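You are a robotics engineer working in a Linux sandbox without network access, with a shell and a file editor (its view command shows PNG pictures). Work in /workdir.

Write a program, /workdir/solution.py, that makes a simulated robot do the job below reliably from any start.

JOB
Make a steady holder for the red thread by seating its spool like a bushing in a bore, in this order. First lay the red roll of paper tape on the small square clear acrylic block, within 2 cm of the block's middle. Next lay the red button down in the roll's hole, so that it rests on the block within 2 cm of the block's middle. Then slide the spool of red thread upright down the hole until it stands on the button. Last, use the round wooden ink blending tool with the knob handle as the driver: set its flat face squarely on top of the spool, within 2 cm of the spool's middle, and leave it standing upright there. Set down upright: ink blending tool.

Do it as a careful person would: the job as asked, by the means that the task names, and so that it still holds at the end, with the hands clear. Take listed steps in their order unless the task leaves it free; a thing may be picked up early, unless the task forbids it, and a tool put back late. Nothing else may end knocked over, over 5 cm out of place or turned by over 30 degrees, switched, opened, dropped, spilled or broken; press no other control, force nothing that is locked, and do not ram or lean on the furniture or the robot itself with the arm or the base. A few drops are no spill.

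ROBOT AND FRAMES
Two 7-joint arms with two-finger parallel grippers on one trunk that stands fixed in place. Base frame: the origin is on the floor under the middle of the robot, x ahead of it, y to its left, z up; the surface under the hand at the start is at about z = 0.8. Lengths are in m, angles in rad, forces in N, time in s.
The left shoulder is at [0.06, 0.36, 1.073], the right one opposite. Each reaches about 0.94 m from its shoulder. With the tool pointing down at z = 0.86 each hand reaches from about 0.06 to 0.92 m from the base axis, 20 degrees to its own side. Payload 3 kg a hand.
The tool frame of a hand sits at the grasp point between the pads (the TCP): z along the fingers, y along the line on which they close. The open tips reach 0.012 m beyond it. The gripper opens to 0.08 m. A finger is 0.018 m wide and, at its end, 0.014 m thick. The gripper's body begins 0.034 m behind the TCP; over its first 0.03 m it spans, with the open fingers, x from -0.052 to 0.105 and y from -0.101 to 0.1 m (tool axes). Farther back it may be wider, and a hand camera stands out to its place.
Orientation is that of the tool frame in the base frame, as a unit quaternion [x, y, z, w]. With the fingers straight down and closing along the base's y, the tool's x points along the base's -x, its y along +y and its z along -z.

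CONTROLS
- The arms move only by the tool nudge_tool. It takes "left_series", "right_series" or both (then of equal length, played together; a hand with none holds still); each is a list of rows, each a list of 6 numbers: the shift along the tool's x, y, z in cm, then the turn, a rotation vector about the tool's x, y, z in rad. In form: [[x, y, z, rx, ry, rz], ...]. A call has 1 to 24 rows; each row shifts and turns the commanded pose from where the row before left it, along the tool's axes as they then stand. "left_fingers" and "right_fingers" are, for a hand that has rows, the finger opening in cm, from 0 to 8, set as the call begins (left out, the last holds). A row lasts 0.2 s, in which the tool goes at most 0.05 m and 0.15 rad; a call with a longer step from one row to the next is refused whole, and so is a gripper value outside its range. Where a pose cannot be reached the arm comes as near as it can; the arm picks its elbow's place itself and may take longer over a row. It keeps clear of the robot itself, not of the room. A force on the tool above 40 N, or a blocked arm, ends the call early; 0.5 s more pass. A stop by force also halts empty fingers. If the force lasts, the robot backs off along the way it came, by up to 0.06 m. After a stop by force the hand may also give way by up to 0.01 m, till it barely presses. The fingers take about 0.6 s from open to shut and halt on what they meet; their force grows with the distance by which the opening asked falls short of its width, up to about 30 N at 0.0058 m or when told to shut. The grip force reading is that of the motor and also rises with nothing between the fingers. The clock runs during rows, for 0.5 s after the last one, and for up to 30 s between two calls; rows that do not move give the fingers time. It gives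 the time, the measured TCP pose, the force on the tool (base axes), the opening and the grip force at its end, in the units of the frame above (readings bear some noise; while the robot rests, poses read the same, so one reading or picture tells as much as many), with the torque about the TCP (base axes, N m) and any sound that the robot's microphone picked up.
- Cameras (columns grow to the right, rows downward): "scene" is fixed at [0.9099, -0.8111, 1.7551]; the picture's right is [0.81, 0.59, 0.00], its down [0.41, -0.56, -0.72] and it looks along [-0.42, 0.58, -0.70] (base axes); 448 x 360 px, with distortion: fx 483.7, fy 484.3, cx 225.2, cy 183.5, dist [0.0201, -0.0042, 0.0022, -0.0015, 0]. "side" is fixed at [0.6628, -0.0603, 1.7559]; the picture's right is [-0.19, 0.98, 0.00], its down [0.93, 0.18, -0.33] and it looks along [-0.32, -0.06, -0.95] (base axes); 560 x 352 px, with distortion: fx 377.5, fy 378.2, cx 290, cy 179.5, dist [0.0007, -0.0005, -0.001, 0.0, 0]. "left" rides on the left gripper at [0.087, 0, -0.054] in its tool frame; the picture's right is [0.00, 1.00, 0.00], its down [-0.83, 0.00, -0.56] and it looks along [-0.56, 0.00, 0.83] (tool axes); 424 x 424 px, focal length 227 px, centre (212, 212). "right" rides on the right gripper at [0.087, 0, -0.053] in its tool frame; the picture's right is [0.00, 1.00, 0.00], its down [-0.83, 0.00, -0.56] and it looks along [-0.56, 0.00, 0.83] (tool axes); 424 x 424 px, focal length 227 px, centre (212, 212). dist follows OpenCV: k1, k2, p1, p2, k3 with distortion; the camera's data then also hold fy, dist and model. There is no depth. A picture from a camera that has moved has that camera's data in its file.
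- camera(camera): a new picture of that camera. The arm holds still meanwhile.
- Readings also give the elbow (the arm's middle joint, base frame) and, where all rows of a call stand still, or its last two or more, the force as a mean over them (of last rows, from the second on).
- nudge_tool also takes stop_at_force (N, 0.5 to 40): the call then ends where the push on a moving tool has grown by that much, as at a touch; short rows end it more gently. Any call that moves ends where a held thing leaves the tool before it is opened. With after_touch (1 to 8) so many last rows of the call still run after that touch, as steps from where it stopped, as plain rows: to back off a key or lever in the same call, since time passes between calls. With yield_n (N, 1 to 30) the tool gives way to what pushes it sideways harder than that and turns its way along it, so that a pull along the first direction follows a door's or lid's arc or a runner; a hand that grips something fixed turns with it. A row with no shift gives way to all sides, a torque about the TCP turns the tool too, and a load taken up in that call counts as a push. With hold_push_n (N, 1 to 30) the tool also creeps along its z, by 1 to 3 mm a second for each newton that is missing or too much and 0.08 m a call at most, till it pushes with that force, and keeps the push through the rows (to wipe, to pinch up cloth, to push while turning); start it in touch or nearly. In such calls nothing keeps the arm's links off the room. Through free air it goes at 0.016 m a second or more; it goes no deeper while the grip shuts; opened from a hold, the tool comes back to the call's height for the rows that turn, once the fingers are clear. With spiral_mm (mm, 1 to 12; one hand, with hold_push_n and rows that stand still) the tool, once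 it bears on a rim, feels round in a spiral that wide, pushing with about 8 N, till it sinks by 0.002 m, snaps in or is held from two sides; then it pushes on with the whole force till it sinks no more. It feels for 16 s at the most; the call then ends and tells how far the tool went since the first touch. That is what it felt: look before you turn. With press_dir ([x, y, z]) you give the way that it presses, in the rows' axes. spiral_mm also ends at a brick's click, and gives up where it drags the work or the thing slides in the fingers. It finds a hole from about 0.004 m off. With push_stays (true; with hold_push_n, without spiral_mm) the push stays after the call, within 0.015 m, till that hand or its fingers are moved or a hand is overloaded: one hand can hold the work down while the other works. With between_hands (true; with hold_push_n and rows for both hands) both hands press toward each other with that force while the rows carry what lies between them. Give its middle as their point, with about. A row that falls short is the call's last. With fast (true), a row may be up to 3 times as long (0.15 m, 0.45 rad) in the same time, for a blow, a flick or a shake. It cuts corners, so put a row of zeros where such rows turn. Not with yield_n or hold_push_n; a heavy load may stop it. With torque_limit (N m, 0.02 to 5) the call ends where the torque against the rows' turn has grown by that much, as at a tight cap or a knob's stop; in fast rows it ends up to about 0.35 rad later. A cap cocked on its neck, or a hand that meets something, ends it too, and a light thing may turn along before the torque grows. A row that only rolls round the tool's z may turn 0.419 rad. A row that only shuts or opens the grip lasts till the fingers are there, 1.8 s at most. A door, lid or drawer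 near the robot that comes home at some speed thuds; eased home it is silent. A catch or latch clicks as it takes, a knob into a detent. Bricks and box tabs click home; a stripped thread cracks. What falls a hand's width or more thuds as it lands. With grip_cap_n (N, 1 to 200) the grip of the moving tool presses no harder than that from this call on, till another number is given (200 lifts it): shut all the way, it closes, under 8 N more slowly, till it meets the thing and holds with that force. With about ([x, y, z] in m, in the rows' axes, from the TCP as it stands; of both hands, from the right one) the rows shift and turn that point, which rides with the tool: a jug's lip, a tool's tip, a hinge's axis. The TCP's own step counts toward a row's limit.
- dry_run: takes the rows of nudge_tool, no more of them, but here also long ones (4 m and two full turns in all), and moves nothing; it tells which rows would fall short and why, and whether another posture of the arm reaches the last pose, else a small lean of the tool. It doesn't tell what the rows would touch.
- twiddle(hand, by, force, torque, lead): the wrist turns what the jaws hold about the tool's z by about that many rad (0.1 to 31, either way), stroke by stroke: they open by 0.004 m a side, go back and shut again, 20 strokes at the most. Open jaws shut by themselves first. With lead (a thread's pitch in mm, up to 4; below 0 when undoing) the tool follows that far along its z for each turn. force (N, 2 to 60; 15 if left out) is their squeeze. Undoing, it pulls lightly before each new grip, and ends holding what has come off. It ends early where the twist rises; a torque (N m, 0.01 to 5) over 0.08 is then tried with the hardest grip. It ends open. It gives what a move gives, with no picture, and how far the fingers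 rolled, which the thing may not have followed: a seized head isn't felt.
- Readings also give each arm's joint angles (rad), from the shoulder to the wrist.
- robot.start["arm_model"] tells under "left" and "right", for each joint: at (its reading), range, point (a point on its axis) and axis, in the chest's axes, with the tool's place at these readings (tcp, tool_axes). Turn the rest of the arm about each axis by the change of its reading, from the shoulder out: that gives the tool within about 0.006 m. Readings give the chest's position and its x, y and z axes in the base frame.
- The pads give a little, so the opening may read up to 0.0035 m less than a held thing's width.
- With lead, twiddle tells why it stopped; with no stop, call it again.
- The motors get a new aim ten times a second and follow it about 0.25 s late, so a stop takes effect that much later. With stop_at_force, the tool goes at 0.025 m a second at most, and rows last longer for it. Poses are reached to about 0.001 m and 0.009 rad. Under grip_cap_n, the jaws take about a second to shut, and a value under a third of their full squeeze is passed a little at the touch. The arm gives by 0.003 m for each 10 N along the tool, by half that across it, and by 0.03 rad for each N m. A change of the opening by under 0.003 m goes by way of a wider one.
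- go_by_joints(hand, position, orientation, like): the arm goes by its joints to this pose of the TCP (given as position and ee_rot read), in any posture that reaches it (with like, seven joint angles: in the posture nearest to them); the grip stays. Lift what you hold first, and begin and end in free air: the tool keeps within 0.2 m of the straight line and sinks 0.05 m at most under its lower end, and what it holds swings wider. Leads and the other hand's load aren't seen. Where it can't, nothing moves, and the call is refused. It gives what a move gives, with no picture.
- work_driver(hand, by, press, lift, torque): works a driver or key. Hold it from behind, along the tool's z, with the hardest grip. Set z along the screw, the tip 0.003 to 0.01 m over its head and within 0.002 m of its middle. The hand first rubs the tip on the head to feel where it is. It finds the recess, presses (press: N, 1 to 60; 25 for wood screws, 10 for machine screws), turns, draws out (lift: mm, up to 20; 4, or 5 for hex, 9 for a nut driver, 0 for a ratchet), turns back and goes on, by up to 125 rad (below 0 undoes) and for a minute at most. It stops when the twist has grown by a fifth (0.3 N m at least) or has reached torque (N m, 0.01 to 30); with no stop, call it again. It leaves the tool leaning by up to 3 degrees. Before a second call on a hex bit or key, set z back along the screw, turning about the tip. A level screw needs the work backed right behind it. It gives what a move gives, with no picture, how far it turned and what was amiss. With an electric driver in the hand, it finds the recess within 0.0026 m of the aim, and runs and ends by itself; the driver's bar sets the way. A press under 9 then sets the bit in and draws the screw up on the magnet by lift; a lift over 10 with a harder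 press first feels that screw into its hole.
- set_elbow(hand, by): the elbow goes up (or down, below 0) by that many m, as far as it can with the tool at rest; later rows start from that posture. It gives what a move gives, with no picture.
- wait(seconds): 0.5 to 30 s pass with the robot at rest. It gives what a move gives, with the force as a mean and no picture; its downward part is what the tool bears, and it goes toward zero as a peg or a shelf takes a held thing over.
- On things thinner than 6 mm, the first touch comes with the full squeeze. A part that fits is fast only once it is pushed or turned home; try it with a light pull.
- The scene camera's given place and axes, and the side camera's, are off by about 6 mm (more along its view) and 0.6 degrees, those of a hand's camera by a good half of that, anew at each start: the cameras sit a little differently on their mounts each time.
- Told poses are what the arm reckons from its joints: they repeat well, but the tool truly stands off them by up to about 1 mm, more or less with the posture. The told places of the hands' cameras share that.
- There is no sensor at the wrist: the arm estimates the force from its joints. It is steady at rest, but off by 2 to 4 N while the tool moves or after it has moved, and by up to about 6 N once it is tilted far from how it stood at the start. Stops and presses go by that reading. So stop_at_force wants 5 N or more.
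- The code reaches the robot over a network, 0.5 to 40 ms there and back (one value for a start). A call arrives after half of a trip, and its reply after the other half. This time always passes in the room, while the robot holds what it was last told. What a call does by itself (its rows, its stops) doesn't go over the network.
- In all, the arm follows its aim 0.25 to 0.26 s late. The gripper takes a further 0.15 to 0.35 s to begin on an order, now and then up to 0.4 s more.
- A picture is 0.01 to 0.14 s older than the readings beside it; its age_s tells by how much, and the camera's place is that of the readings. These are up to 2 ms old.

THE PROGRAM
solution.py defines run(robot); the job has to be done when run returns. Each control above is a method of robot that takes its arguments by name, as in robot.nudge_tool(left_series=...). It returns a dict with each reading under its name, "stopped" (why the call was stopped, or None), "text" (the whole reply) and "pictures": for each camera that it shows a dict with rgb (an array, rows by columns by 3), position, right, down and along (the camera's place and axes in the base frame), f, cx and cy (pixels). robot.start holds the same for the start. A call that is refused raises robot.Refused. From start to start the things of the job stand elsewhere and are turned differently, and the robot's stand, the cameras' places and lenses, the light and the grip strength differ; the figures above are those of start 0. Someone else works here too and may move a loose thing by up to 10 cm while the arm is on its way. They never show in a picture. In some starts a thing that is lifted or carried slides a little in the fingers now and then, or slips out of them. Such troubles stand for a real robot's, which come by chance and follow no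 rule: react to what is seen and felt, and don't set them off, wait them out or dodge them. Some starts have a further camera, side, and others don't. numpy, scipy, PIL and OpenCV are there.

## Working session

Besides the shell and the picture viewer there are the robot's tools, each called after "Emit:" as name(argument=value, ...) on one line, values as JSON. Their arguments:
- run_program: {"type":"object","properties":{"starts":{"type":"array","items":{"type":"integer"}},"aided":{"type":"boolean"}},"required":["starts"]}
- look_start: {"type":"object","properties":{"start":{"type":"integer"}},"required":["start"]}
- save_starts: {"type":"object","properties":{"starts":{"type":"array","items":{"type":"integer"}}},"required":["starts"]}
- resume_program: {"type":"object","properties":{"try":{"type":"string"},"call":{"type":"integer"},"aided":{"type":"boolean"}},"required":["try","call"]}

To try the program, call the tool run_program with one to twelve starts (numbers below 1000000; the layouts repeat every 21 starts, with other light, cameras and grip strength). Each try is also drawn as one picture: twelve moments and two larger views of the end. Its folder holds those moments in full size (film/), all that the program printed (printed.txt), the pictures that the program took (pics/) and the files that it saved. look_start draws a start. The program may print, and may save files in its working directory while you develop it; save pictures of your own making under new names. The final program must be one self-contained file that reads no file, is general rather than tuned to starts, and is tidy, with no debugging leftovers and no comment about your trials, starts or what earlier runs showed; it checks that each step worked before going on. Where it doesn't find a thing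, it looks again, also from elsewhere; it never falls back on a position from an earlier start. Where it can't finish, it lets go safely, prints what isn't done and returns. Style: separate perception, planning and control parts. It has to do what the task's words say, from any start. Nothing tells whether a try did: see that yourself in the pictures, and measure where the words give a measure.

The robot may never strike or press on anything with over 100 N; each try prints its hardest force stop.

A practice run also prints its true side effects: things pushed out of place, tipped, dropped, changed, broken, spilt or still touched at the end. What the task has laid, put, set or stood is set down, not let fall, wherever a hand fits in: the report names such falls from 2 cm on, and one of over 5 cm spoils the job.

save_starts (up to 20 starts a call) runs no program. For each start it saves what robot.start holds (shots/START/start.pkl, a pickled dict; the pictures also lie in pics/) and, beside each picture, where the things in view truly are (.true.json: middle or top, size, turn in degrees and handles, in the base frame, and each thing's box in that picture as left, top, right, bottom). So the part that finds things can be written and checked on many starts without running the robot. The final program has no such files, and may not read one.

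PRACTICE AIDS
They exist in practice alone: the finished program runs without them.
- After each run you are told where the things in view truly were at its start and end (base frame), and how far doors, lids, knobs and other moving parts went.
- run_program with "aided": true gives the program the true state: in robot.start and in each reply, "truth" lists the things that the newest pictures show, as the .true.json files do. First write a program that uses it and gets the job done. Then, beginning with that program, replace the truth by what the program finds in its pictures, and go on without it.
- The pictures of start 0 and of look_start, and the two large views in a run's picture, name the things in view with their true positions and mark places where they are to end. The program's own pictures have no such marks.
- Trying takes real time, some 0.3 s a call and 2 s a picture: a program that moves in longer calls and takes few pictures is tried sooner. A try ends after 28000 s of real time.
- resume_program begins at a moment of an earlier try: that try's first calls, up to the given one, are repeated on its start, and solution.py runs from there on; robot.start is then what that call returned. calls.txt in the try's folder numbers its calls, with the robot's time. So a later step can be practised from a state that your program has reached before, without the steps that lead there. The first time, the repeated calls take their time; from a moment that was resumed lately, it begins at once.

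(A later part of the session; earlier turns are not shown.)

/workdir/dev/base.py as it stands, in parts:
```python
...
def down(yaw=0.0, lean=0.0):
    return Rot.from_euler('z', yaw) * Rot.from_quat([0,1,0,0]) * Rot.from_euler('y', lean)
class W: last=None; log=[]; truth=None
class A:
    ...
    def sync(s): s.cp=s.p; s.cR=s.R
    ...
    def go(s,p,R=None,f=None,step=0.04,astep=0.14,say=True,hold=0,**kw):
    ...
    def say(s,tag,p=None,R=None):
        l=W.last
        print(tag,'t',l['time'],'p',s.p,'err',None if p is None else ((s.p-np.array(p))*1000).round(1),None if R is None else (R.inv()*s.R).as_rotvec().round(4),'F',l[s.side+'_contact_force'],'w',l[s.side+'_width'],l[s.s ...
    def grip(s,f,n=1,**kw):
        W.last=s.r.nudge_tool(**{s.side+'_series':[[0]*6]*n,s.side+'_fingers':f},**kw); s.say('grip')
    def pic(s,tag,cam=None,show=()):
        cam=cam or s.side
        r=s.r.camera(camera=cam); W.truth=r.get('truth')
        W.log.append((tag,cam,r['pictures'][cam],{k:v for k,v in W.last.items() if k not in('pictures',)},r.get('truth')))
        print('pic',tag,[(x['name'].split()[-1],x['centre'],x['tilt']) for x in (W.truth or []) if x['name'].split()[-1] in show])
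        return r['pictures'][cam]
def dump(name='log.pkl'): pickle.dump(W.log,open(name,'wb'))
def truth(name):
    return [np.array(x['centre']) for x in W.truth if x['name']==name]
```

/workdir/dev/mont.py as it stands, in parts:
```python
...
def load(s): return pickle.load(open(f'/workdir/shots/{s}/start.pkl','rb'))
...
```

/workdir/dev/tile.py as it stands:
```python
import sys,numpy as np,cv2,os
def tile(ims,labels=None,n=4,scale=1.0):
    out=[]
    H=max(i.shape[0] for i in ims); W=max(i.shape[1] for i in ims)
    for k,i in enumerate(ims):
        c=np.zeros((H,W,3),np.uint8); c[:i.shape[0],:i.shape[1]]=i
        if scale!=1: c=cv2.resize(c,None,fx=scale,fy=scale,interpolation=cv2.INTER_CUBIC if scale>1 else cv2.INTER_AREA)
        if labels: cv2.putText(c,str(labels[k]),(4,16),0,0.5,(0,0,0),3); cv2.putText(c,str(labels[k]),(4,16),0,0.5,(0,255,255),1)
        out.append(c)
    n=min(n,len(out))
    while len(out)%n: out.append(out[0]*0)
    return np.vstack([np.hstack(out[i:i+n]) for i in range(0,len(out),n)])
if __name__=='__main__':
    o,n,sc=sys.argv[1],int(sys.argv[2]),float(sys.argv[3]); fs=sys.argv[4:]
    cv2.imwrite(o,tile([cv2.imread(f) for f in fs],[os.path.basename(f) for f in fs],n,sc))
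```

Emit:
resume_program(try="005_start0", call=46, aided=true)

```text
start 0: the program ran to its end; ended at 64 s after 26 calls; force stops 1, the hardest at 40 N; side effects: spool red is still touched; picture: runs/006_start0/film.png
truly, at the start (base frame, m): red paper tape roll middle [0.353, -0.225, 0.807], turned -166.0 degrees; small acrylic block middle [0.662, -0.058, 0.809], turned -75.0 degrees; button middle [0.532, -0.38, 0.802], turned 92.0 degrees; thread spool middle [0.443, 0.155, 0.821], turned 37.0 degrees; ink blending tool middle [0.366, 0.137, 0.832], turned 111.0 degrees; large acrylic block middle [0.605, 0.225, 0.806], turned -82.0 degrees; cream note card middle [0.705, 0.225, 0.8], turned -87.0 degrees; white background card middle [0.62, 0.35, 0.8], turned -94.0 degrees; blue ink pad lid middle [0.805, 0.225, 0.812], turned -95.0 degrees; blue ink pad middle [0.805, 0.225, 0.807], turned -95.0 degrees; button middle [0.505, -0.25, 0.802], turned -90.0 degrees; noel stamp middle [0.785, 0.32, 0.813], turned -100.0 degrees; teal sparkle pen middle [0.577, -0.415, 0.806], turned 92.0 degrees; fine-tip glue bottle middle [0.505, -0.45, 0.812], turned -90.0 degrees; glue nozzle middle [0.545, -0.45, 0.812], turned -90.0 degrees; silver sparkle pen middle [0.614, -0.418, 0.806], turned 95.0 degrees
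truly, at the end (base frame, m): red paper tape roll middle [0.657, -0.059, 0.822], turned -167.0 degrees; small acrylic block middle [0.663, -0.058, 0.809], turned -75.0 degrees; button middle [0.659, -0.059, 0.816], turned 93.0 degrees; thread spool middle [0.659, -0.059, 0.859], turned 4.0 degrees; ink blending tool middle [0.366, 0.137, 0.832], turned 111.0 degrees; medium silver snowflake middle [0.677, -0.047, 0.804], turned -88.0 degrees; white card panel middle [0.719, -0.055, 0.804], turned -129.0 degrees; grid paper pad middle [0.724, -0.061, 0.802], turned -90.0 degrees; small silver snowflake middle [0.719, -0.017, 0.804], turned -67.0 degrees; large silver snowflake middle [0.735, -0.084, 0.804], turned -33.0 degrees; practice card middle [0.856, -0.193, 0.816], turned -100.0 degrees; aqua snowflake middle [0.831, -0.228, 0.817], turned -77.0 degrees; scratched cutting plate middle [0.85, -0.208, 0.814], turned -96.0 degrees; frosted base plate middle [0.852, -0.212, 0.807], turned -97.0 degrees; button middle [0.505, -0.25, 0.802], turned -90.0 degrees; yellow plastic shim middle [0.858, -0.209, 0.812], turned -93.0 degrees
w's line, as far along as the tool got
pic home [('roll', [0.659, -0.059, 0.822], 0), ('button', [0.66, -0.058, 0.816], 0), ('spool', [0.66, -0.059, 0.851], 0), ('button', [0.505, -0.25, 0.802], 0)]
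go t 56.9 p [ 0.6552 -0.0597  0.8599] err [-0.9  0.3 -0.4] [0.0037 0.0026 0.002 ] F [1.4, 1.2, 0.0] w 0.016 30.4 stop None stops so far=1, the hardest at 40 N
pic play0.006,0 [('roll', [0.657, -0.059, 0.822], 0), ('button', [0.659, -0.059, 0.816], 0), ('spool', [0.654, -0.06, 0.851], 1), ('button', [0.505, -0.25, 0.802], 0)]
go t 58.2 p [ 0.6624 -0.0576  0.8595] err [-1.3  0.  -0.8] [0.0037 0.0026 0.002 ] F [-0.4, 1.1, 0.5] w 0.016 30.2 stop None stops so far=1, the hardest at 40 N
pic play-0.002,0 [('roll', [0.657, -0.059, 0.822], 0), ('button', [0.659, -0.059, 0.816], 0), ('spool', [0.662, -0.058, 0.851], 1), ('button', [0.505, -0.25, 0.802], 0)]
go t 59.1 p [ 0.6596 -0.0583  0.8596] err [-0.3  0.5 -0.7] [0.0037 0.0026 0.002 ] F [1.6, 1.3, 0.8] w 0.016 29.9 stop None stops so far=1, the hardest at 40 N
pic play0.002,0 [('roll', [0.657, -0.059, 0.822], 0), ('button', [0.659, -0.059, 0.816], 0), ('spool', [0.659, -0.058, 0.851], 1), ('button', [0.505, -0.25, 0.802], 0)]
go t 60.0 p [ 0.6605 -0.0617  0.8593] err [-0.6  0.9 -1. ] [0.0017 0.0023 0.004 ] F [0.3, 2.3, 1.4] w 0.016 29.6 stop None stops so far=1, the hardest at 40 N
pic play0.002,0.004 [('roll', [0.657, -0.059, 0.822], 0), ('button', [0.659, -0.059, 0.816], 0), ('spool', [0.66, -0.062, 0.851], 1), ('button', [0.505, -0.25, 0.802], 0)]
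go t 61.3 p [ 0.658  -0.0544  0.8593] err [-0.7  0.6 -1. ] [0.0017 0.0023 0.002 ] F [0.4, 0.4, -0.3] w 0.016 30.4 stop None stops so far=1, the hardest at 40 N
pic play0.002,-0.004 [('roll', [0.657, -0.059, 0.822], 0), ('button', [0.659, -0.059, 0.816], 0), ('spool', [0.657, -0.055, 0.851], 1), ('button', [0.505, -0.25, 0.802], 0)]
go t 62.3 p [ 0.6594 -0.0585  0.8595] err [-0.5  0.3 -0.8] [0.0017 0.0023 0.004 ] F [0.6, 1.7, -0.2] w 0.016 29.7 stop None stops so far=1, the hardest at 40 N
pic play0.002,0 [('roll', [0.657, -0.059, 0.822], 0), ('button', [0.659, -0.059, 0.816], 0), ('spool', [0.659, -0.059, 0.851], 1), ('button', [0.505, -0.25, 0.802], 0)]
go t 63.8 p [ 0.6594 -0.0586  0.8677] err [-0.5  0.2 -0.9] [0.0017 0.0023 0.004 ] F [-0.3, 1.0, -0.5] w 0.016 30.4 stop None stops so far=1, the hardest at 40 N
pic out [('roll', [0.657, -0.059, 0.822], 0), ('button', [0.659, -0.059, 0.816], 0), ('spool', [0.659, -0.059, 0.859], 1), ('button', [0.505, -0.25, 0.802], 0)]
```

```bash
cd /workdir; cut -c1-190 $(ls -d runs/*|tail -1)/printed.txt; cat > dev/crop.py <<'E'
import sys,pickle,cv2,glob
from tile import tile
run=sys.argv[1]; run=sorted(glob.glob('/workdir/runs/*'))[-1] if run=='last' else glob.glob(f'/workdir/runs/{run}*')[0]
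log=pickle.load(open(run+'/log.pkl','rb')); n=int(sys.argv[2]); sc=float(sys.argv[3]); x0,y0,x1,y1=map(int,sys.argv[4].split(','))
sel=[(i,l) for i,l in enumerate(log) if len(sys.argv)<6 or any(a==str(i) or (not a.isdigit() and a in l[0]) for a in sys.argv[5:])]
cv2.imwrite('/workdir/dev/a.png',tile([l[2]['rgb'][y0:y1,x0:x1,::-1] for i,l in sel],[f'{i} {l[0]}' for i,l in sel],n,sc))
E
python3 dev/crop.py last 5 3 155,190,275,310
```

```text
go t 46.9 p [ 0.658  -0.0588  0.8662] err [-0.5  0.4  0.3] [-0.003   0.0006  0.0042] F [1.6, 1.1, 0.0] w 0.016 30.4 stop None stops so far=1, the hardest at 40 N
pic tilt [('roll', [0.661, -0.058, 0.822], 0), ('button', [0.662, -0.058, 0.816], 0), ('spool', [0.659, -0.058, 0.858], 12), ('button', [0.505, -0.25, 0.802], 0)]
go t 48.9 p [ 0.6583 -0.0592  0.8593] err [-0.2  0.   0.2] [-0.003   0.0006  0.0042] F [0.5, 0.6, 1.6] w 0.016 30.2 stop None stops so far=1, the hardest at 40 N
pic dip [('roll', [0.661, -0.058, 0.822], 0), ('button', [0.662, -0.058, 0.816], 0), ('spool', [0.659, -0.059, 0.851], 12), ('button', [0.505, -0.25, 0.802], 0)]
go t 50.4 p [ 0.6532 -0.0608  0.8586] err [-0.5 -0.1 -0.5] [-0.0032  0.0025  0.0043] F [0.1, 0.8, 0.5] w 0.016 29.8 stop None stops so far=1, the hardest at 40 N
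pic tow [('roll', [0.657, -0.059, 0.822], 0), ('button', [0.66, -0.059, 0.816], 0), ('spool', [0.654, -0.06, 0.85], 12), ('button', [0.505, -0.25, 0.802], 0)]
go t 52.1 p [ 0.6535 -0.0606  0.8584] err [-0.2  0.1  3.5] [-0.0032  0.0025  0.0043] F [-0.9, 0.8, 1.5] w 0.016 30.2 stop stopped in row 5 (right hand): the force on the tool changed by as m
pic sink [('roll', [0.658, -0.059, 0.822], 0), ('button', [0.66, -0.059, 0.816], 0), ('spool', [0.655, -0.06, 0.85], 12), ('button', [0.505, -0.25, 0.802], 0)]
go t 54.2 p [ 0.6602 -0.0585  0.8591] err [0.3 0.3 4.5] [ 0.0006 -0.004  -0.0062] F [-0.1, -0.7, 10.1] w 0.016 30.2 stop None stops so far=1, the hardest at 40 N
pic up [('roll', [0.658, -0.059, 0.822], 0), ('button', [0.66, -0.059, 0.816], 0), ('spool', [0.659, -0.058, 0.85], 0), ('button', [0.505, -0.25, 0.802], 0)]
go t 55.8 p [ 0.6605 -0.0589  0.8593] err [ 0.6 -0.1 14.7] [-0.0011 -0.0062 -0.0062] F [1.1, 0.3, 3.1] w 0.016 29.9 stop stopped in row 5 (right hand): the force on the tool changed by as mu
pic home [('roll', [0.659, -0.059, 0.822], 0), ('button', [0.66, -0.058, 0.816], 0), ('spool', [0.66, -0.059, 0.851], 0), ('button', [0.505, -0.25, 0.802], 0)]
go t 56.9 p [ 0.6552 -0.0597  0.8599] err [-0.9  0.3 -0.4] [0.0037 0.0026 0.002 ] F [1.4, 1.2, 0.0] w 0.016 30.4 stop None stops so far=1, the hardest at 40 N
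pic play0.006,0 [('roll', [0.657, -0.059, 0.822], 0), ('button', [0.659, -0.059, 0.816], 0), ('spool', [0.654, -0.06, 0.851], 1), ('button', [0.505, -0.25, 0.802], 0)]
go t 58.2 p [ 0.6624 -0.0576  0.8595] err [-1.3  0.  -0.8] [0.0037 0.0026 0.002 ] F [-0.4, 1.1, 0.5] w 0.016 30.2 stop None stops so far=1, the hardest at 40 N
pic play-0.002,0 [('roll', [0.657, -0.059, 0.822], 0), ('button', [0.659, -0.059, 0.816], 0), ('spool', [0.662, -0.058, 0.851], 1), ('button', [0.505, -0.25, 0.802], 0)]
go t 59.1 p [ 0.6596 -0.0583  0.8596] err [-0.3  0.5 -0.7] [0.0037 0.0026 0.002 ] F [1.6, 1.3, 0.8] w 0.016 29.9 stop None stops so far=1, the hardest at 40 N
pic play0.002,0 [('roll', [0.657, -0.059, 0.822], 0), ('button', [0.659, -0.059, 0.816], 0), ('spool', [0.659, -0.058, 0.851], 1), ('button', [0.505, -0.25, 0.802], 0)]
go t 60.0 p [ 0.6605 -0.0617  0.8593] err [-0.6  0.9 -1. ] [0.0017 0.0023 0.004 ] F [0.3, 2.3, 1.4] w 0.016 29.6 stop None stops so far=1, the hardest at 40 N
pic play0.002,0.004 [('roll', [0.657, -0.059, 0.822], 0), ('button', [0.659, -0.059, 0.816], 0), ('spool', [0.66, -0.062, 0.851], 1), ('button', [0.505, -0.25, 0.802], 0)]
go t 61.3 p [ 0.658  -0.0544  0.8593] err [-0.7  0.6 -1. ] [0.0017 0.0023 0.002 ] F [0.4, 0.4, -0.3] w 0.016 30.4 stop None stops so far=1, the hardest at 40 N
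pic play0.002,-0.004 [('roll', [0.657, -0.059, 0.822], 0), ('button', [0.659, -0.059, 0.816], 0), ('spool', [0.657, -0.055, 0.851], 1), ('button', [0.505, -0.25, 0.802], 0)]
go t 62.3 p [ 0.6594 -0.0585  0.8595] err [-0.5  0.3 -0.8] [0.0017 0.0023 0.004 ] F [0.6, 1.7, -0.2] w 0.016 29.7 stop None stops so far=1, the hardest at 40 N
pic play0.002,0 [('roll', [0.657, -0.059, 0.822], 0), ('button', [0.659, -0.059, 0.816], 0), ('spool', [0.659, -0.059, 0.851], 1), ('button', [0.505, -0.25, 0.802], 0)]
go t 63.8 p [ 0.6594 -0.0586  0.8677] err [-0.5  0.2 -0.9] [0.0017 0.0023 0.004 ] F [-0.3, 1.0, -0.5] w 0.016 30.4 stop None stops so far=1, the hardest at 40 N
pic out [('roll', [0.657, -0.059, 0.822], 0), ('button', [0.659, -0.059, 0.816], 0), ('spool', [0.659, -0.059, 0.859], 1), ('button', [0.505, -0.25, 0.802], 0)]
```

View /workdir/dev/a.png

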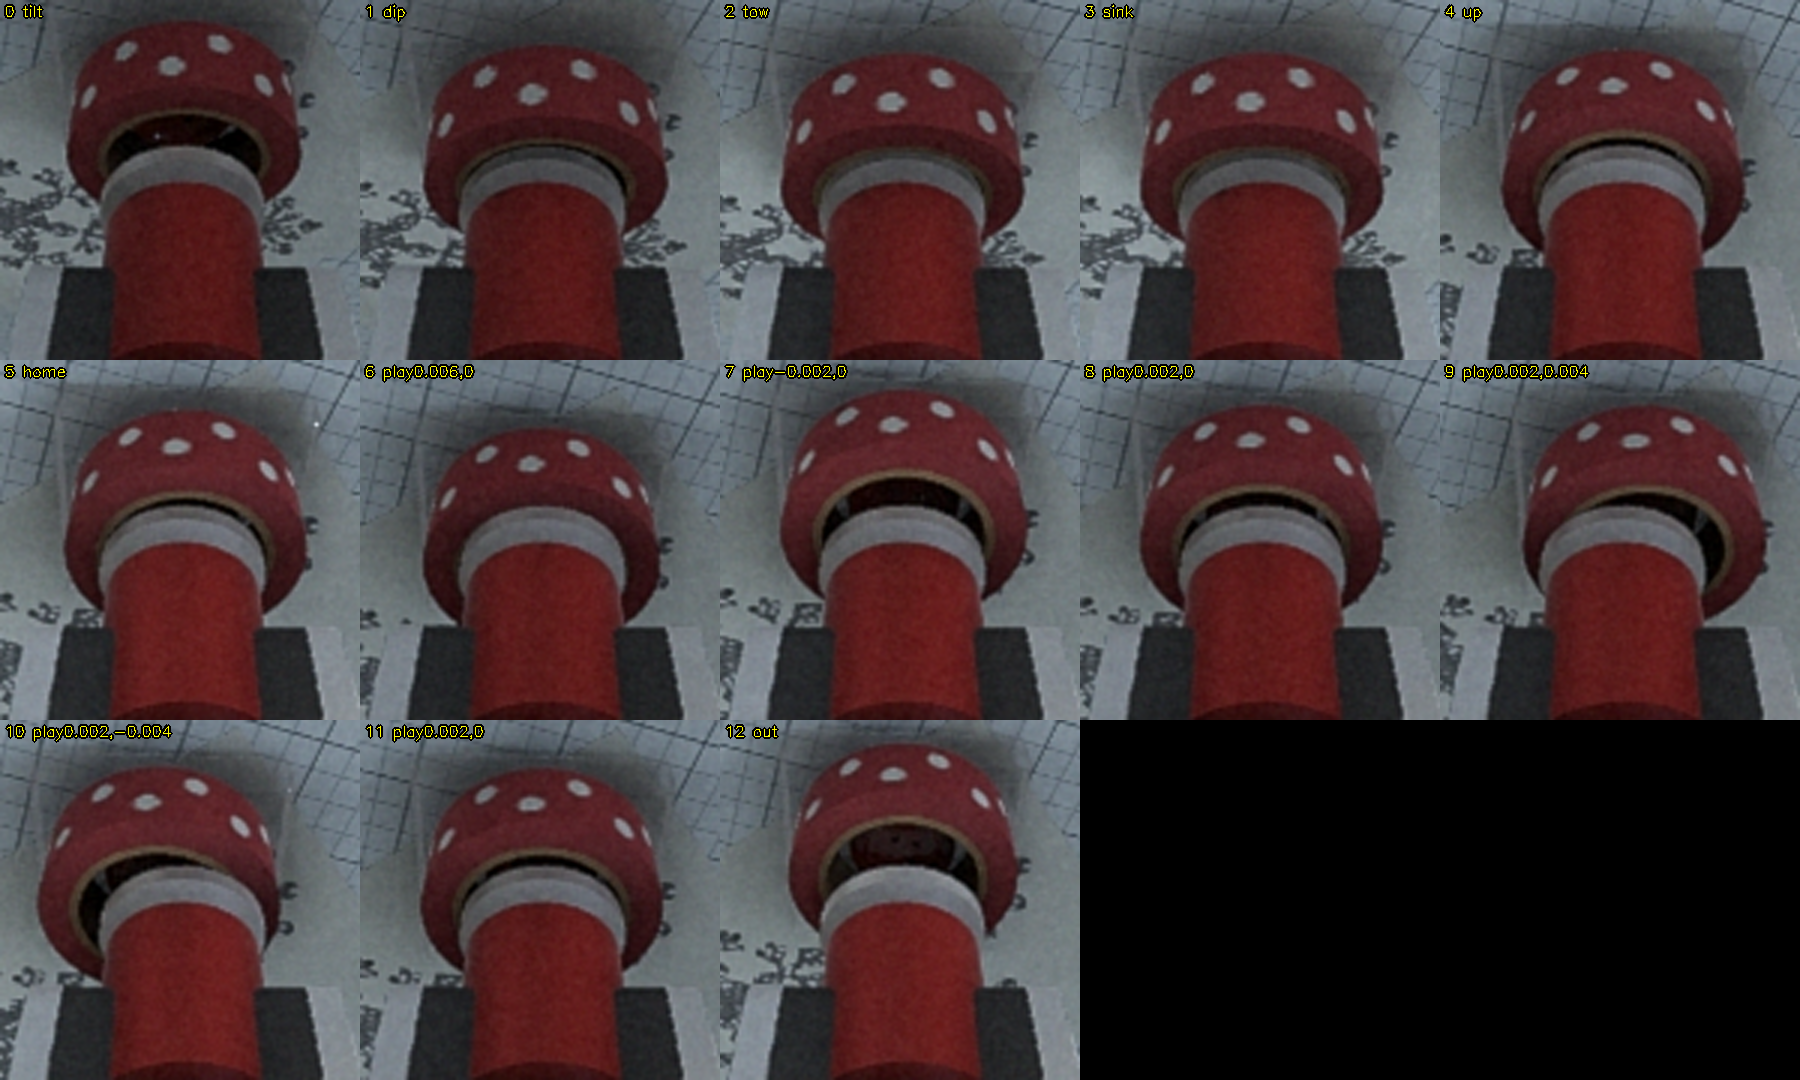

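```bash
cd /workdir; sed -i "s/'stop',l\['stopped'\],/'stop',(l['stopped'] or '')[:60],/; s/if not k.startswith(('left','right','chest'))/if not k.startswith(('left','right','chest','stop'))/" dev/base.py; cat > dev/e5.py <<'E'
def run(robot):
    R=A(robot,'right'); S=['spool','roll','block']
    R0=R.R; p0=R.p; u=R0.apply([1,0,0])
    R.go(p0+u*0.0003-[0,0,0.004],step=0.002); R.pic('near',show=S)
    W.last=robot.nudge_tool(right_series=[[0]*6]*5,hold_push_n=10,spiral_mm=2); R.say('spiral'); print(W.last['text'][:300]); R.pic('spiral',show=S)
    for f in (10,20):
        W.last=robot.nudge_tool(right_series=[[0,0,0,0,0,0.05]]*6+[[0,0,0,0,0,-0.05]]*12+[[0,0,0,0,0,0.05]]*6,hold_push_n=f); R.say('twist'); R.pic('twist',show=S)
    R.sync()
    R.go(R.p+[0,0,0.02],step=0.002); R.pic('out',show=S)
    dump()
E
cat dev/base.py dev/e5.py > solution.py
```

```text
(no output)
```

Emit:
resume_program(try="005_start0", call=46, aided=true)

```text
start 0: the program ran to its end; ended at 78 s after 10 calls; force stops 0; side effects: spool red is still touched; picture: runs/007_start0/film.png
truly, at the start (base frame, m): red paper tape roll middle [0.353, -0.225, 0.807], turned -166.0 degrees; small acrylic block middle [0.662, -0.058, 0.809], turned -75.0 degrees; button middle [0.532, -0.38, 0.802], turned 92.0 degrees; thread spool middle [0.443, 0.155, 0.821], turned 37.0 degrees; ink blending tool middle [0.366, 0.137, 0.832], turned 111.0 degrees; large acrylic block middle [0.605, 0.225, 0.806], turned -82.0 degrees; cream note card middle [0.705, 0.225, 0.8], turned -87.0 degrees; white background card middle [0.62, 0.35, 0.8], turned -94.0 degrees; blue ink pad lid middle [0.805, 0.225, 0.812], turned -95.0 degrees; blue ink pad middle [0.805, 0.225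, 0.807], turned -95.0 degrees; button middle [0.505, -0.25, 0.802], turned -90.0 degrees; noel stamp middle [0.785, 0.32, 0.813], turned -100.0 degrees; teal sparkle pen middle [0.577, -0.415, 0.806], turned 92.0 degrees; fine-tip glue bottle middle [0.505, -0.45, 0.812], turned -90.0 degrees; glue nozzle middle [0.545, -0.45, 0.812], turned -90.0 degrees; silver sparkle pen middle [0.614, -0.418, 0.806], turned 95.0 degrees
truly, at the end (base frame, m): red paper tape roll middle [0.661, -0.061, 0.822], turned -166.0 degrees; small acrylic block middle [0.663, -0.058, 0.809], turned -72.0 degrees; button middle [0.662, -0.059, 0.816], turned 98.0 degrees; thread spool middle [0.661, -0.062, 0.857], turned 4.0 degrees; ink blending tool middle [0.366, 0.137, 0.832], turned 111.0 degrees; medium silver snowflake middle [0.677, -0.047, 0.804], turned -88.0 degrees; white card panel middle [0.718, -0.054, 0.804], turned -129.0 degrees; grid paper pad middle [0.724, -0.061, 0.802], turned -90.0 degrees; small silver snowflake middle [0.719, -0.017, 0.804], turned -67.0 degrees; large silver snowflake middle [0.734, -0.083, 0.804], turned -33.0 degrees; practice card middle [0.856, -0.193, 0.816], turned -100.0 degrees; aqua snowflake middle [0.831, -0.228, 0.817], turned -77.0 degrees; scratched cutting plate middle [0.85, -0.208, 0.814], turned -96.0 degrees; frosted base plate middle [0.852, -0.212, 0.807], turned -97.0 degrees; yellow plastic shim middle [0.858, -0.209, 0.812], turned -93.0 degrees; button middle [0.505, -0.25, 0.802], turned -90.0 degrees
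go t 47.1 p [ 0.6616 -0.0581  0.8598] err [0.1 0.2 0.1] [0. 0. 0.] F [0.8, 1.5, 0.3] w 0.016 29.8 stop 
pic near [('roll', [0.661, -0.058, 0.822], 0), ('block', [0.662, -0.058, 0.809], 0), ('spool', [0.661, -0.058, 0.851], 1)]
spiral t 64.3 p [ 0.6631 -0.0599  0.8583] err None None F [0.7, 3.4, 8.5] w 0.016 29.3 stop  the right tool went since the first touch=[0.0012, -0.002, -0.0001]
time: 64.3
left_position: [0.4499, 0.4502, 1.0499]
left_ee_rot: [0.0, 1.0, 0.0, 0.0]
left_contact_force: [-0.8, 0.3, -1.3]
left_mean force: [-0.78, -0.11, -0.48]
left_ft_torque: [-0.3, 0.08, 0.07]
left_width: 0.08
left_finger_force: 0.1
left_joint angles: [-0.045, -0.433, -0.175, 2.567, -0.086, 1.00
pic spiral [('roll', [0.663, -0.06, 0.821], 1), ('block', [0.662, -0.058, 0.809], 1), ('spool', [0.662, -0.06, 0.85], 0)]
twist t 69.6 p [ 0.6628 -0.0605  0.8583] err None None F [-0.5, -0.3, 10.6] w 0.016 29.4 stop 
pic twist [('roll', [0.662, -0.061, 0.821], 0), ('block', [0.662, -0.059, 0.809], 0), ('spool', [0.662, -0.061, 0.85], 0)]
twist t 74.9 p [ 0.6643 -0.0595  0.858 ] err None None F [0.4, -0.4, 20.6] w 0.016 29.2 stop 
pic twist [('roll', [0.664, -0.06, 0.821], 1), ('block', [0.663, -0.058, 0.809], 1), ('spool', [0.664, -0.06, 0.849], 0)]
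go t 77.6 p [ 0.6616 -0.0616  0.8657] err [ -2.7  -2.1 -12.3] [ 0.0031  0.0065 -0.    ] F [1.5, 0.9, -1.1] w 0.016 30.3 stop 
pic out [('roll', [0.661, -0.061, 0.822], 0), ('block', [0.663, -0.058, 0.809], 0), ('spool', [0.661, -0.062, 0.857], 0)]
```

```bash
cd /workdir; python3 dev/crop.py last 5 3 155,190,275,310
```

```text
(no output)
```

View /workdir/dev/a.png

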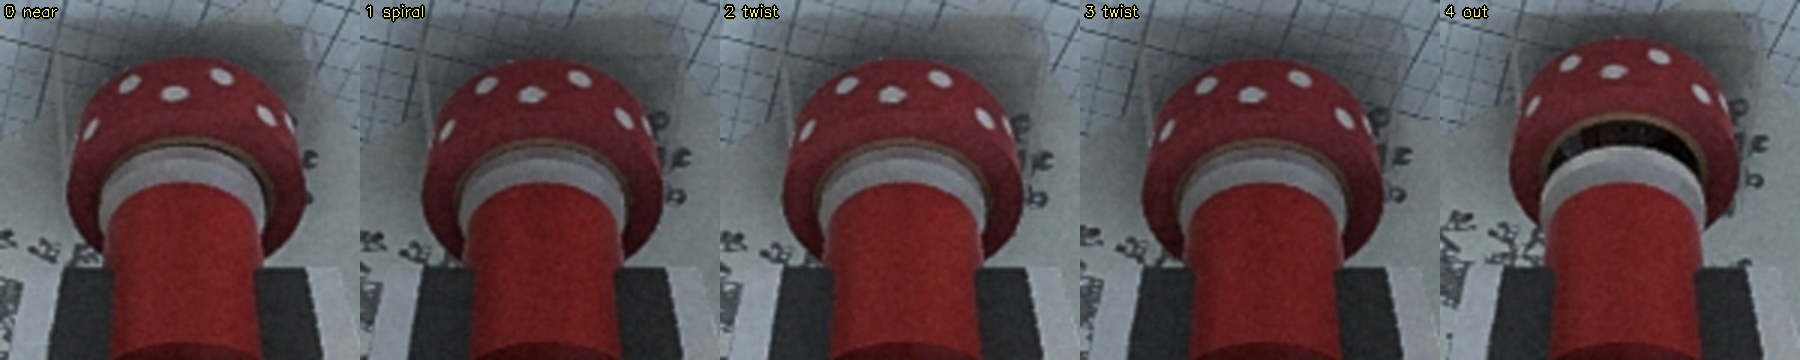

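```bash
cd /workdir; cat > dev/e6.py <<'E'
def run(robot):
    R=A(robot,'right'); L=A(robot,'left')
    roll=truth('red paper tape roll')[0]; sp=truth('thread spool')[0]; tl=truth('ink blending tool')[0]; btn=truth('button')[0]
    at=lambda c,z:[c[0],c[1],z]
    def widths(H,c,z,yaws,op,name):
        for y in yaws:
            H.go(at(c,z),down(y),say=False); H.grip(0,grip_cap_n=10); w1=W.last[H.side+'_width']
            t=[(x['centre'],x['yaw'],x['tilt']) for x in W.last['truth'] if x['name']==name][:1]
            H.grip(0,grip_cap_n=200); print('##',name,z,round(np.degrees(y)),w1,W.last[H.side+'_width'],t); H.grip(op)
    L.go([0.45,0.45,1.05],down(),say=False)
    R.go(at(roll,0.88),down(),f=6); R.pic('r'); widths(R,roll,0.816,np.radians([0,6,12,18,24,30,36,42]),6,'red paper tape roll'); R.go(at(roll,0.9))
    R.go(at(btn,0.9),down(),f=3.5); R.pic('b'); R.go(at(btn,0.82)); widths(R,btn,0.8136,np.radians([0,9,18,27,36]),3.5,'button'); R.go(at(btn,0.95)); R.go([0.45,-0.4,1.0])
    L.go(at(sp,0.92),down(0.3),f=5); L.pic('s'); widths(L,sp,0.847,np.radians([20,26,32,38,44,50,56]),5,'thread spool')
    for z in (0.838,0.828,0.824,0.818): widths(L,sp,z,np.radians([56]),5,'thread spool')
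    L.go(at(sp,0.92)); L.go(at(tl,0.92),down(-1.2)); L.pic('t')
    for z in (0.872,0.866,0.860,0.854,0.848,0.842,0.836): widths(L,tl,z,[-1.2],5,'ink blending tool')
    L.pic('t')
    dump()
E
cat dev/base.py dev/e6.py > solution.py
```

```text
(no output)
```

Emit:
run_program(starts=[0], aided=true)

```text
start 0: the program ran to its end; ended at 196 s after 139 calls; force stops 0; side effects: none; picture: runs/008_start0/film.png
truly, at the start (base frame, m): red paper tape roll middle [0.353, -0.225, 0.807], turned -166.0 degrees; small acrylic block middle [0.662, -0.058, 0.809], turned -75.0 degrees; button middle [0.532, -0.38, 0.802], turned 92.0 degrees; thread spool middle [0.443, 0.155, 0.821], turned 37.0 degrees; ink blending tool middle [0.366, 0.137, 0.832], turned 111.0 degrees; large acrylic block middle [0.605, 0.225, 0.806], turned -82.0 degrees; cream note card middle [0.705, 0.225, 0.8], turned -87.0 degrees; white background card middle [0.62, 0.35, 0.8], turned -94.0 degrees; blue ink pad lid middle [0.805, 0.225, 0.812], turned -95.0 degrees; blue ink pad middle [0.805, 0.225, 0.807], turned -95.0 degrees; button middle [0.505, -0.25, 0.802], turned -90.0 degrees; noel stamp middle [0.785, 0.32, 0.813], turned -100.0 degrees; teal sparkle pen middle [0.577, -0.415, 0.806], turned 92.0 degrees; fine-tip glue bottle middle [0.505, -0.45, 0.812], turned -90.0 degrees; glue nozzle middle [0.545, -0.45, 0.812], turned -90.0 degrees; silver sparkle pen middle [0.614, -0.418, 0.806], turned 95.0 degrees
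truly, at the end (base frame, m): red paper tape roll middle [0.353, -0.225, 0.807], turned -166.0 degrees; small acrylic block middle [0.662, -0.058, 0.809], turned -75.0 degrees; button middle [0.537, -0.325, 0.802], turned 86.0 degrees; thread spool middle [0.443, 0.155, 0.821], turned 37.0 degrees; ink blending tool middle [0.366, 0.137, 0.832], turned 111.0 degrees; fine-tip glue bottle middle [0.505, -0.45, 0.812], turned -90.0 degrees; glue nozzle middle [0.545, -0.45, 0.812], turned -90.0 degrees; teal sparkle pen middle [0.577, -0.415, 0.806], turned 92.0 degrees; teal pen cap middle [0.579, -0.47, 0.806], turned 92.0 degrees; silver sparkle pen middle [0.614, -0.418, 0.806], turned 95.0 degrees; button middle [0.505, -0.25, 0.802], turned -90.0 degrees; large acrylic block middle [0.605, 0.225, 0.806], turned -82.0 degrees; silver pen cap middle [0.619, -0.474, 0.806], turned 95.0 degrees; gold sparkle pen middle [0.651, -0.422, 0.806], turned 98.0 degrees; gold pen cap middle [0.658, -0.477, 0.806], turned 98.0 degrees; medium snowflake die middle [0.595, -0.575, 0.8], turned -90.0 degrees
 w 0.0503 0.3 stop 
pic t []
grip t 157.9 p [0.3663 0.1375 0.8725] err None None F [-0.9, 0.2, 0.7] w 0.0173 8.4 stop 
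grip t 159.1 p [0.3663 0.1375 0.8725] err None None F [-1.0, 0.4, 0.6] w 0.0165 30.3 stop 
## ink blending tool 0.872 -69 0.0173 0.0165 [([0.366, 0.137, 0.833], 111.0, 1)]
grip t 160.2 p [0.3663 0.1375 0.8725] err None None F [-1.1, 0.6, 0.3] w 0.0505 0.2 stop 
grip t 164.2 p [0.3664 0.1373 0.8663] err None None F [-1.3, -0.6, 0.3] w 0.0187 8.3 stop 
grip t 165.4 p [0.3664 0.1373 0.8663] err None None F [-1.2, -0.7, 0.1] w 0.018 26.6 stop 
## ink blending tool 0.866 -69 0.0187 0.018 [([0.366, 0.137, 0.833], 111.0, 1)]
grip t 166.5 p [0.3664 0.1373 0.8663] err None None F [-1.6, -0.5, 0.0] w 0.05 0.0 stop 
grip t 170.1 p [0.3663 0.1374 0.8605] err None None F [-1.0, -0.3, 0.2] w 0.0195 8.1 stop 
grip t 170.8 p [0.3663 0.1374 0.8605] err None None F [-1.0, -0.1, 0.3] w 0.019 30.2 stop 
## ink blending tool 0.86 -69 0.0195 0.019 [([0.366, 0.137, 0.833], 111.0, 1)]
grip t 171.9 p [0.3663 0.1374 0.8605] err None None F [-1.2, -0.1, 0.3] w 0.05 0.1 stop 
grip t 175.5 p [0.3664 0.1374 0.8544] err None None F [-1.6, -0.2, 0.0] w 0.0195 8.5 stop 
grip t 176.2 p [0.3664 0.1374 0.8544] err None None F [-1.6, -0.1, 0.2] w 0.019 29.4 stop 
## ink blending tool 0.854 -69 0.0195 0.019 [([0.366, 0.137, 0.833], 111.0, 0)]
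grip t 177.3 p [0.3664 0.1374 0.8544] err None None F [-1.5, -0.3, 0.0] w 0.05 0.1 stop 
grip t 181.2 p [0.3665 0.1372 0.8483] err None None F [-1.1, -0.1, 0.6] w 0.0198 9.1 stop 
grip t 182.4 p [0.3665 0.1372 0.8483] err None None F [-1.2, -0.2, 0.8] w 0.0192 29.8 stop 
## ink blending tool 0.848 -69 0.0198 0.0192 [([0.366, 0.137, 0.833], 111.0, 0)]
grip t 183.5 p [0.3665 0.1372 0.8483] err None None F [-1.2, -0.3, 0.7] w 0.0503 0.1 stop 
grip t 187.1 p [0.3662 0.1373 0.8426] err None None F [-1.6, -0.5, 0.0] w 0.0195 9.0 stop 
grip t 188.3 p [0.3662 0.1373 0.8427] err None None F [-1.4, -0.2, 0.7] w 0.019 27.8 stop 
## ink blending tool 0.842 -69 0.0195 0.019 [([0.366, 0.137, 0.833], 111.0, 0)]
grip t 189.4 p [0.3662 0.1373 0.8426] err None None F [-1.6, 0.0, 0.4] w 0.05 0.0 stop 
grip t 193.4 p [0.3664 0.1371 0.8364] err None None F [-1.2, -0.1, -0.1] w 0.0163 8.7 stop 
grip t 194.6 p [0.3664 0.1371 0.8364] err None None F [-1.7, -0.5, -0.2] w 0.016 27.7 stop 
## ink blending tool 0.836 -69 0.0163 0.016 [([0.366, 0.137, 0.833], 111.0, 0)]
grip t 195.7 p [0.3664 0.1371 0.8364] err None None F [-1.8, -0.5, 0.0] w 0.05 0.1 stop 
pic t []
```

```bash
cd /workdir; grep '##' $(ls -d runs/*|tail -1)/printed.txt
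```

```text
## red paper tape roll 0.816 0 0.0415 0.041 [([0.353, -0.225, 0.808], -166.0, 0)]
## red paper tape roll 0.816 6 0.041 0.0405 [([0.353, -0.225, 0.808], -166.0, 0)]
## red paper tape roll 0.816 12 0.04 0.0395 [([0.353, -0.225, 0.808], -166.0, 0)]
## red paper tape roll 0.816 18 0.0405 0.04 [([0.353, -0.225, 0.808], -166.0, 0)]
## red paper tape roll 0.816 24 0.0413 0.0408 [([0.353, -0.225, 0.807], -166.0, 0)]
## red paper tape roll 0.816 30 0.0415 0.0413 [([0.353, -0.225, 0.808], -166.0, 0)]
## red paper tape roll 0.816 36 0.0415 0.041 [([0.353, -0.225, 0.808], -166.0, 0)]
## red paper tape roll 0.816 42 0.041 0.0405 [([0.353, -0.225, 0.808], -166.0, 0)]
## button 0.8136 0 0.0 0.0 [([0.537, -0.325, 0.802], 86.0, 0)]
## button 0.8136 9 0.0 0.0 [([0.537, -0.325, 0.802], 86.0, 0)]
## button 0.8136 18 0.0 0.0 [([0.537, -0.325, 0.802], 86.0, 0)]
## button 0.8136 27 0.0 0.0 [([0.537, -0.325, 0.802], 86.0, 0)]
## button 0.8136 36 0.0 0.0 [([0.537, -0.325, 0.802], 86.0, 0)]
## thread spool 0.847 20 0.0272 0.0267 [([0.443, 0.155, 0.822], 37.0, 0)]
## thread spool 0.847 26 0.0272 0.027 [([0.443, 0.155, 0.822], 37.0, 0)]
## thread spool 0.847 32 0.0272 0.027 [([0.443, 0.155, 0.822], 37.0, 0)]
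## thread spool 0.847 38 0.0272 0.0267 [([0.443, 0.155, 0.822], 37.0, 0)]
## thread spool 0.847 44 0.0272 0.027 [([0.443, 0.155, 0.822], 37.0, 0)]
## thread spool 0.847 50 0.0272 0.027 [([0.443, 0.155, 0.821], 37.0, 0)]
## thread spool 0.847 56 0.0272 0.0267 [([0.443, 0.155, 0.822], 37.0, 0)]
## thread spool 0.838 56 0.027 0.0265 [([0.443, 0.155, 0.821], 37.0, 0)]
## thread spool 0.828 56 0.0165 0.0163 [([0.443, 0.155, 0.822], 37.0, 0)]
## thread spool 0.824 56 0.0165 0.016 [([0.443, 0.155, 0.821], 37.0, 0)]
## thread spool 0.818 56 0.0165 0.0163 [([0.443, 0.155, 0.821], 37.0, 0)]
## ink blending tool 0.872 -69 0.0173 0.0165 [([0.366, 0.137, 0.833], 111.0, 1)]
## ink blending tool 0.866 -69 0.0187 0.018 [([0.366, 0.137, 0.833], 111.0, 1)]
## ink blending tool 0.86 -69 0.0195 0.019 [([0.366, 0.137, 0.833], 111.0, 1)]
## ink blending tool 0.854 -69 0.0195 0.019 [([0.366, 0.137, 0.833], 111.0, 0)]
## ink blending tool 0.848 -69 0.0198 0.0192 [([0.366, 0.137, 0.833], 111.0, 0)]
## ink blending tool 0.842 -69 0.0195 0.019 [([0.366, 0.137, 0.833], 111.0, 0)]
## ink blending tool 0.836 -69 0.0163 0.016 [([0.366, 0.137, 0.833], 111.0, 0)]
```

```bash
cd /workdir; cat > dev/e7.py <<'E'
def run(robot):
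    R=A(robot,'right'); S=['spool','roll','block']
    R0=R.R; p0=R.p; u=R0.apply([1,0,0])
    R.go(p0+u*0.0002-[0,0,0.004],step=0.002); R.pic('near',show=S)
    for f in (5,10,20,30):
        W.last=robot.nudge_tool(right_series=[[0]*6]*10,hold_push_n=f); R.say(f'push{f}')
    R.pic('push',show=S)
    for ax in (4,3):
      for a in (0.05,0.1):
        def row(x):
            r=[0]*6; r[ax]=x; return r
        W.last=robot.nudge_tool(right_series=[row(a/4)]*4+[row(-a/4)]*8+[row(a/4)]*4+[[0]*6]*4,hold_push_n=25,about=[0,0,0.0296]); R.say(f'rock{ax} {a}'); R.pic('rock',show=S)
    R.sync()
    R.go(R.p+[0,0,0.02],step=0.002); R.pic('out',show=S)
    dump()
E
cat dev/base.py dev/e7.py > solution.py
```

```text
(no output)
```

Emit:
resume_program(try="005_start0", call=46, aided=true)

```text
start 0: the program ran to its end; ended at 78 s after 17 calls; force stops 0; side effects: spool red is still touched; picture: runs/009_start0/film.png
truly, at the start (base frame, m): red paper tape roll middle [0.353, -0.225, 0.807], turned -166.0 degrees; small acrylic block middle [0.662, -0.058, 0.809], turned -75.0 degrees; button middle [0.532, -0.38, 0.802], turned 92.0 degrees; thread spool middle [0.443, 0.155, 0.821], turned 37.0 degrees; ink blending tool middle [0.366, 0.137, 0.832], turned 111.0 degrees; large acrylic block middle [0.605, 0.225, 0.806], turned -82.0 degrees; cream note card middle [0.705, 0.225, 0.8], turned -87.0 degrees; white background card middle [0.62, 0.35, 0.8], turned -94.0 degrees; blue ink pad lid middle [0.805, 0.225, 0.812], turned -95.0 degrees; blue ink pad middle [0.805, 0.225, 0.807], turned -95.0 degrees; button middle [0.505, -0.25, 0.802], turned -90.0 degrees; noel stamp middle [0.785, 0.32, 0.813], turned -100.0 degrees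; teal sparkle pen middle [0.577, -0.415, 0.806], turned 92.0 degrees; fine-tip glue bottle middle [0.505, -0.45, 0.812], turned -90.0 degrees; glue nozzle middle [0.545, -0.45, 0.812], turned -90.0 degrees; silver sparkle pen middle [0.614, -0.418, 0.806], turned 95.0 degrees
truly, at the end (base frame, m): red paper tape roll middle [0.66, -0.059, 0.826], turned -165.0 degrees; small acrylic block middle [0.663, -0.058, 0.809], turned -75.0 degrees; thread spool middle [0.66, -0.058, 0.854], turned 6.0 degrees; ink blending tool middle [0.366, 0.137, 0.832], turned 111.0 degrees; medium silver snowflake middle [0.677, -0.047, 0.804], turned -88.0 degrees; white card panel middle [0.719, -0.055, 0.804], turned -129.0 degrees; grid paper pad middle [0.724, -0.061, 0.802], turned -90.0 degrees; small silver snowflake middle [0.719, -0.017, 0.804], turned -67.0 degrees; large silver snowflake middle [0.735, -0.083, 0.804], turned -33.0 degrees; practice card middle [0.856, -0.193, 0.816], turned -100.0 degrees; aqua snowflake middle [0.832, -0.228, 0.817], turned -77.0 degrees; scratched cutting plate middle [0.851, -0.208, 0.814], turned -96.0 degrees; frosted base plate middle [0.852, -0.212, 0.807], turned -97.0 degrees; yellow plastic shim middle [0.858, -0.209, 0.812], turned -93.0 degrees; button middle [0.505, -0.25, 0.802], turned -90.0 degrees; art brush middle [0.565, 0.57, 0.805], turned -88.0 degrees
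go t 47.1 p [ 0.6616 -0.0581  0.8598] err [-0.   0.2  0.1] [0. 0. 0.] F [0.8, 1.5, 0.3] w 0.016 29.8 stop 
pic near [('roll', [0.661, -0.058, 0.822], 0), ('block', [0.662, -0.058, 0.809], 0), ('spool', [0.661, -0.058, 0.851], 1)]
push5 t 49.7 p [ 0.662  -0.0579  0.8585] err None None F [0.0, 1.2, 4.8] w 0.016 29.7 stop 
push10 t 52.2 p [ 0.662  -0.0578  0.8583] err None None F [-0.1, 1.0, 9.7] w 0.016 29.8 stop 
push20 t 54.7 p [ 0.6628 -0.0572  0.8582] err None None F [-2.1, -0.4, 19.2] w 0.016 29.5 stop 
push30 t 57.2 p [ 0.6643 -0.0563  0.8579] err None None F [-4.1, -2.7, 30.4] w 0.016 29.9 stop 
pic push [('roll', [0.664, -0.057, 0.821], 0), ('block', [0.664, -0.057, 0.809], 0), ('spool', [0.664, -0.057, 0.849], 0)]
rock4 0.05 t 61.7 p [ 0.6646 -0.0561  0.8576] err None None F [-0.3, 0.1, 24.5] w 0.016 30.3 stop 
pic rock [('roll', [0.664, -0.056, 0.821], 0), ('block', [0.664, -0.057, 0.809], 0), ('spool', [0.664, -0.056, 0.849], 0)]
rock4 0.1 t 66.2 p [ 0.6649 -0.056   0.8564] err None None F [-1.6, 0.5, 24.8] w 0.016 30.4 stop 
pic rock [('roll', [0.664, -0.056, 0.821], 1), ('block', [0.664, -0.057, 0.809], 1), ('spool', [0.664, -0.056, 0.849], 3)]
rock3 0.05 t 70.7 p [ 0.665  -0.0557  0.856 ] err None None F [-1.2, -0.1, 25.0] w 0.016 30.1 stop 
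pic rock [('roll', [0.664, -0.056, 0.821], 1), ('block', [0.664, -0.057, 0.809], 1), ('spool', [0.664, -0.056, 0.849], 3)]
rock3 0.1 t 75.2 p [ 0.6651 -0.0557  0.8553] err None None F [0.1, 1.5, 24.1] w 0.016 29.5 stop 
pic rock [('roll', [0.664, -0.056, 0.821], 1), ('block', [0.664, -0.057, 0.809], 1), ('spool', [0.664, -0.056, 0.849], 4)]
go t 78.0 p [ 0.6609 -0.058   0.8599] err [ -4.2  -2.3 -15.4] [0.0025 0.0105 0.    ] F [1.6, 1.7, -1.4] w 0.016 29.8 stop 
pic out [('roll', [0.66, -0.059, 0.826], 2), ('block', [0.663, -0.058, 0.809], 0), ('spool', [0.66, -0.058, 0.854], 4)]
```

```bash
cd /workdir; cut -c1-190 $(ls -d runs/*|tail -1)/printed.txt; python3 dev/crop.py last 4 2.5 135,180,295,380
```

```text
go t 47.1 p [ 0.6616 -0.0581  0.8598] err [-0.   0.2  0.1] [0. 0. 0.] F [0.8, 1.5, 0.3] w 0.016 29.8 stop 
pic near [('roll', [0.661, -0.058, 0.822], 0), ('block', [0.662, -0.058, 0.809], 0), ('spool', [0.661, -0.058, 0.851], 1)]
push5 t 49.7 p [ 0.662  -0.0579  0.8585] err None None F [0.0, 1.2, 4.8] w 0.016 29.7 stop 
push10 t 52.2 p [ 0.662  -0.0578  0.8583] err None None F [-0.1, 1.0, 9.7] w 0.016 29.8 stop 
push20 t 54.7 p [ 0.6628 -0.0572  0.8582] err None None F [-2.1, -0.4, 19.2] w 0.016 29.5 stop 
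push30 t 57.2 p [ 0.6643 -0.0563  0.8579] err None None F [-4.1, -2.7, 30.4] w 0.016 29.9 stop 
pic push [('roll', [0.664, -0.057, 0.821], 0), ('block', [0.664, -0.057, 0.809], 0), ('spool', [0.664, -0.057, 0.849], 0)]
rock4 0.05 t 61.7 p [ 0.6646 -0.0561  0.8576] err None None F [-0.3, 0.1, 24.5] w 0.016 30.3 stop 
pic rock [('roll', [0.664, -0.056, 0.821], 0), ('block', [0.664, -0.057, 0.809], 0), ('spool', [0.664, -0.056, 0.849], 0)]
rock4 0.1 t 66.2 p [ 0.6649 -0.056   0.8564] err None None F [-1.6, 0.5, 24.8] w 0.016 30.4 stop 
pic rock [('roll', [0.664, -0.056, 0.821], 1), ('block', [0.664, -0.057, 0.809], 1), ('spool', [0.664, -0.056, 0.849], 3)]
rock3 0.05 t 70.7 p [ 0.665  -0.0557  0.856 ] err None None F [-1.2, -0.1, 25.0] w 0.016 30.1 stop 
pic rock [('roll', [0.664, -0.056, 0.821], 1), ('block', [0.664, -0.057, 0.809], 1), ('spool', [0.664, -0.056, 0.849], 3)]
rock3 0.1 t 75.2 p [ 0.6651 -0.0557  0.8553] err None None F [0.1, 1.5, 24.1] w 0.016 29.5 stop 
pic rock [('roll', [0.664, -0.056, 0.821], 1), ('block', [0.664, -0.057, 0.809], 1), ('spool', [0.664, -0.056, 0.849], 4)]
go t 78.0 p [ 0.6609 -0.058   0.8599] err [ -4.2  -2.3 -15.4] [0.0025 0.0105 0.    ] F [1.6, 1.7, -1.4] w 0.016 29.8 stop 
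pic out [('roll', [0.66, -0.059, 0.826], 2), ('block', [0.663, -0.058, 0.809], 0), ('spool', [0.66, -0.058, 0.854], 4)]
```

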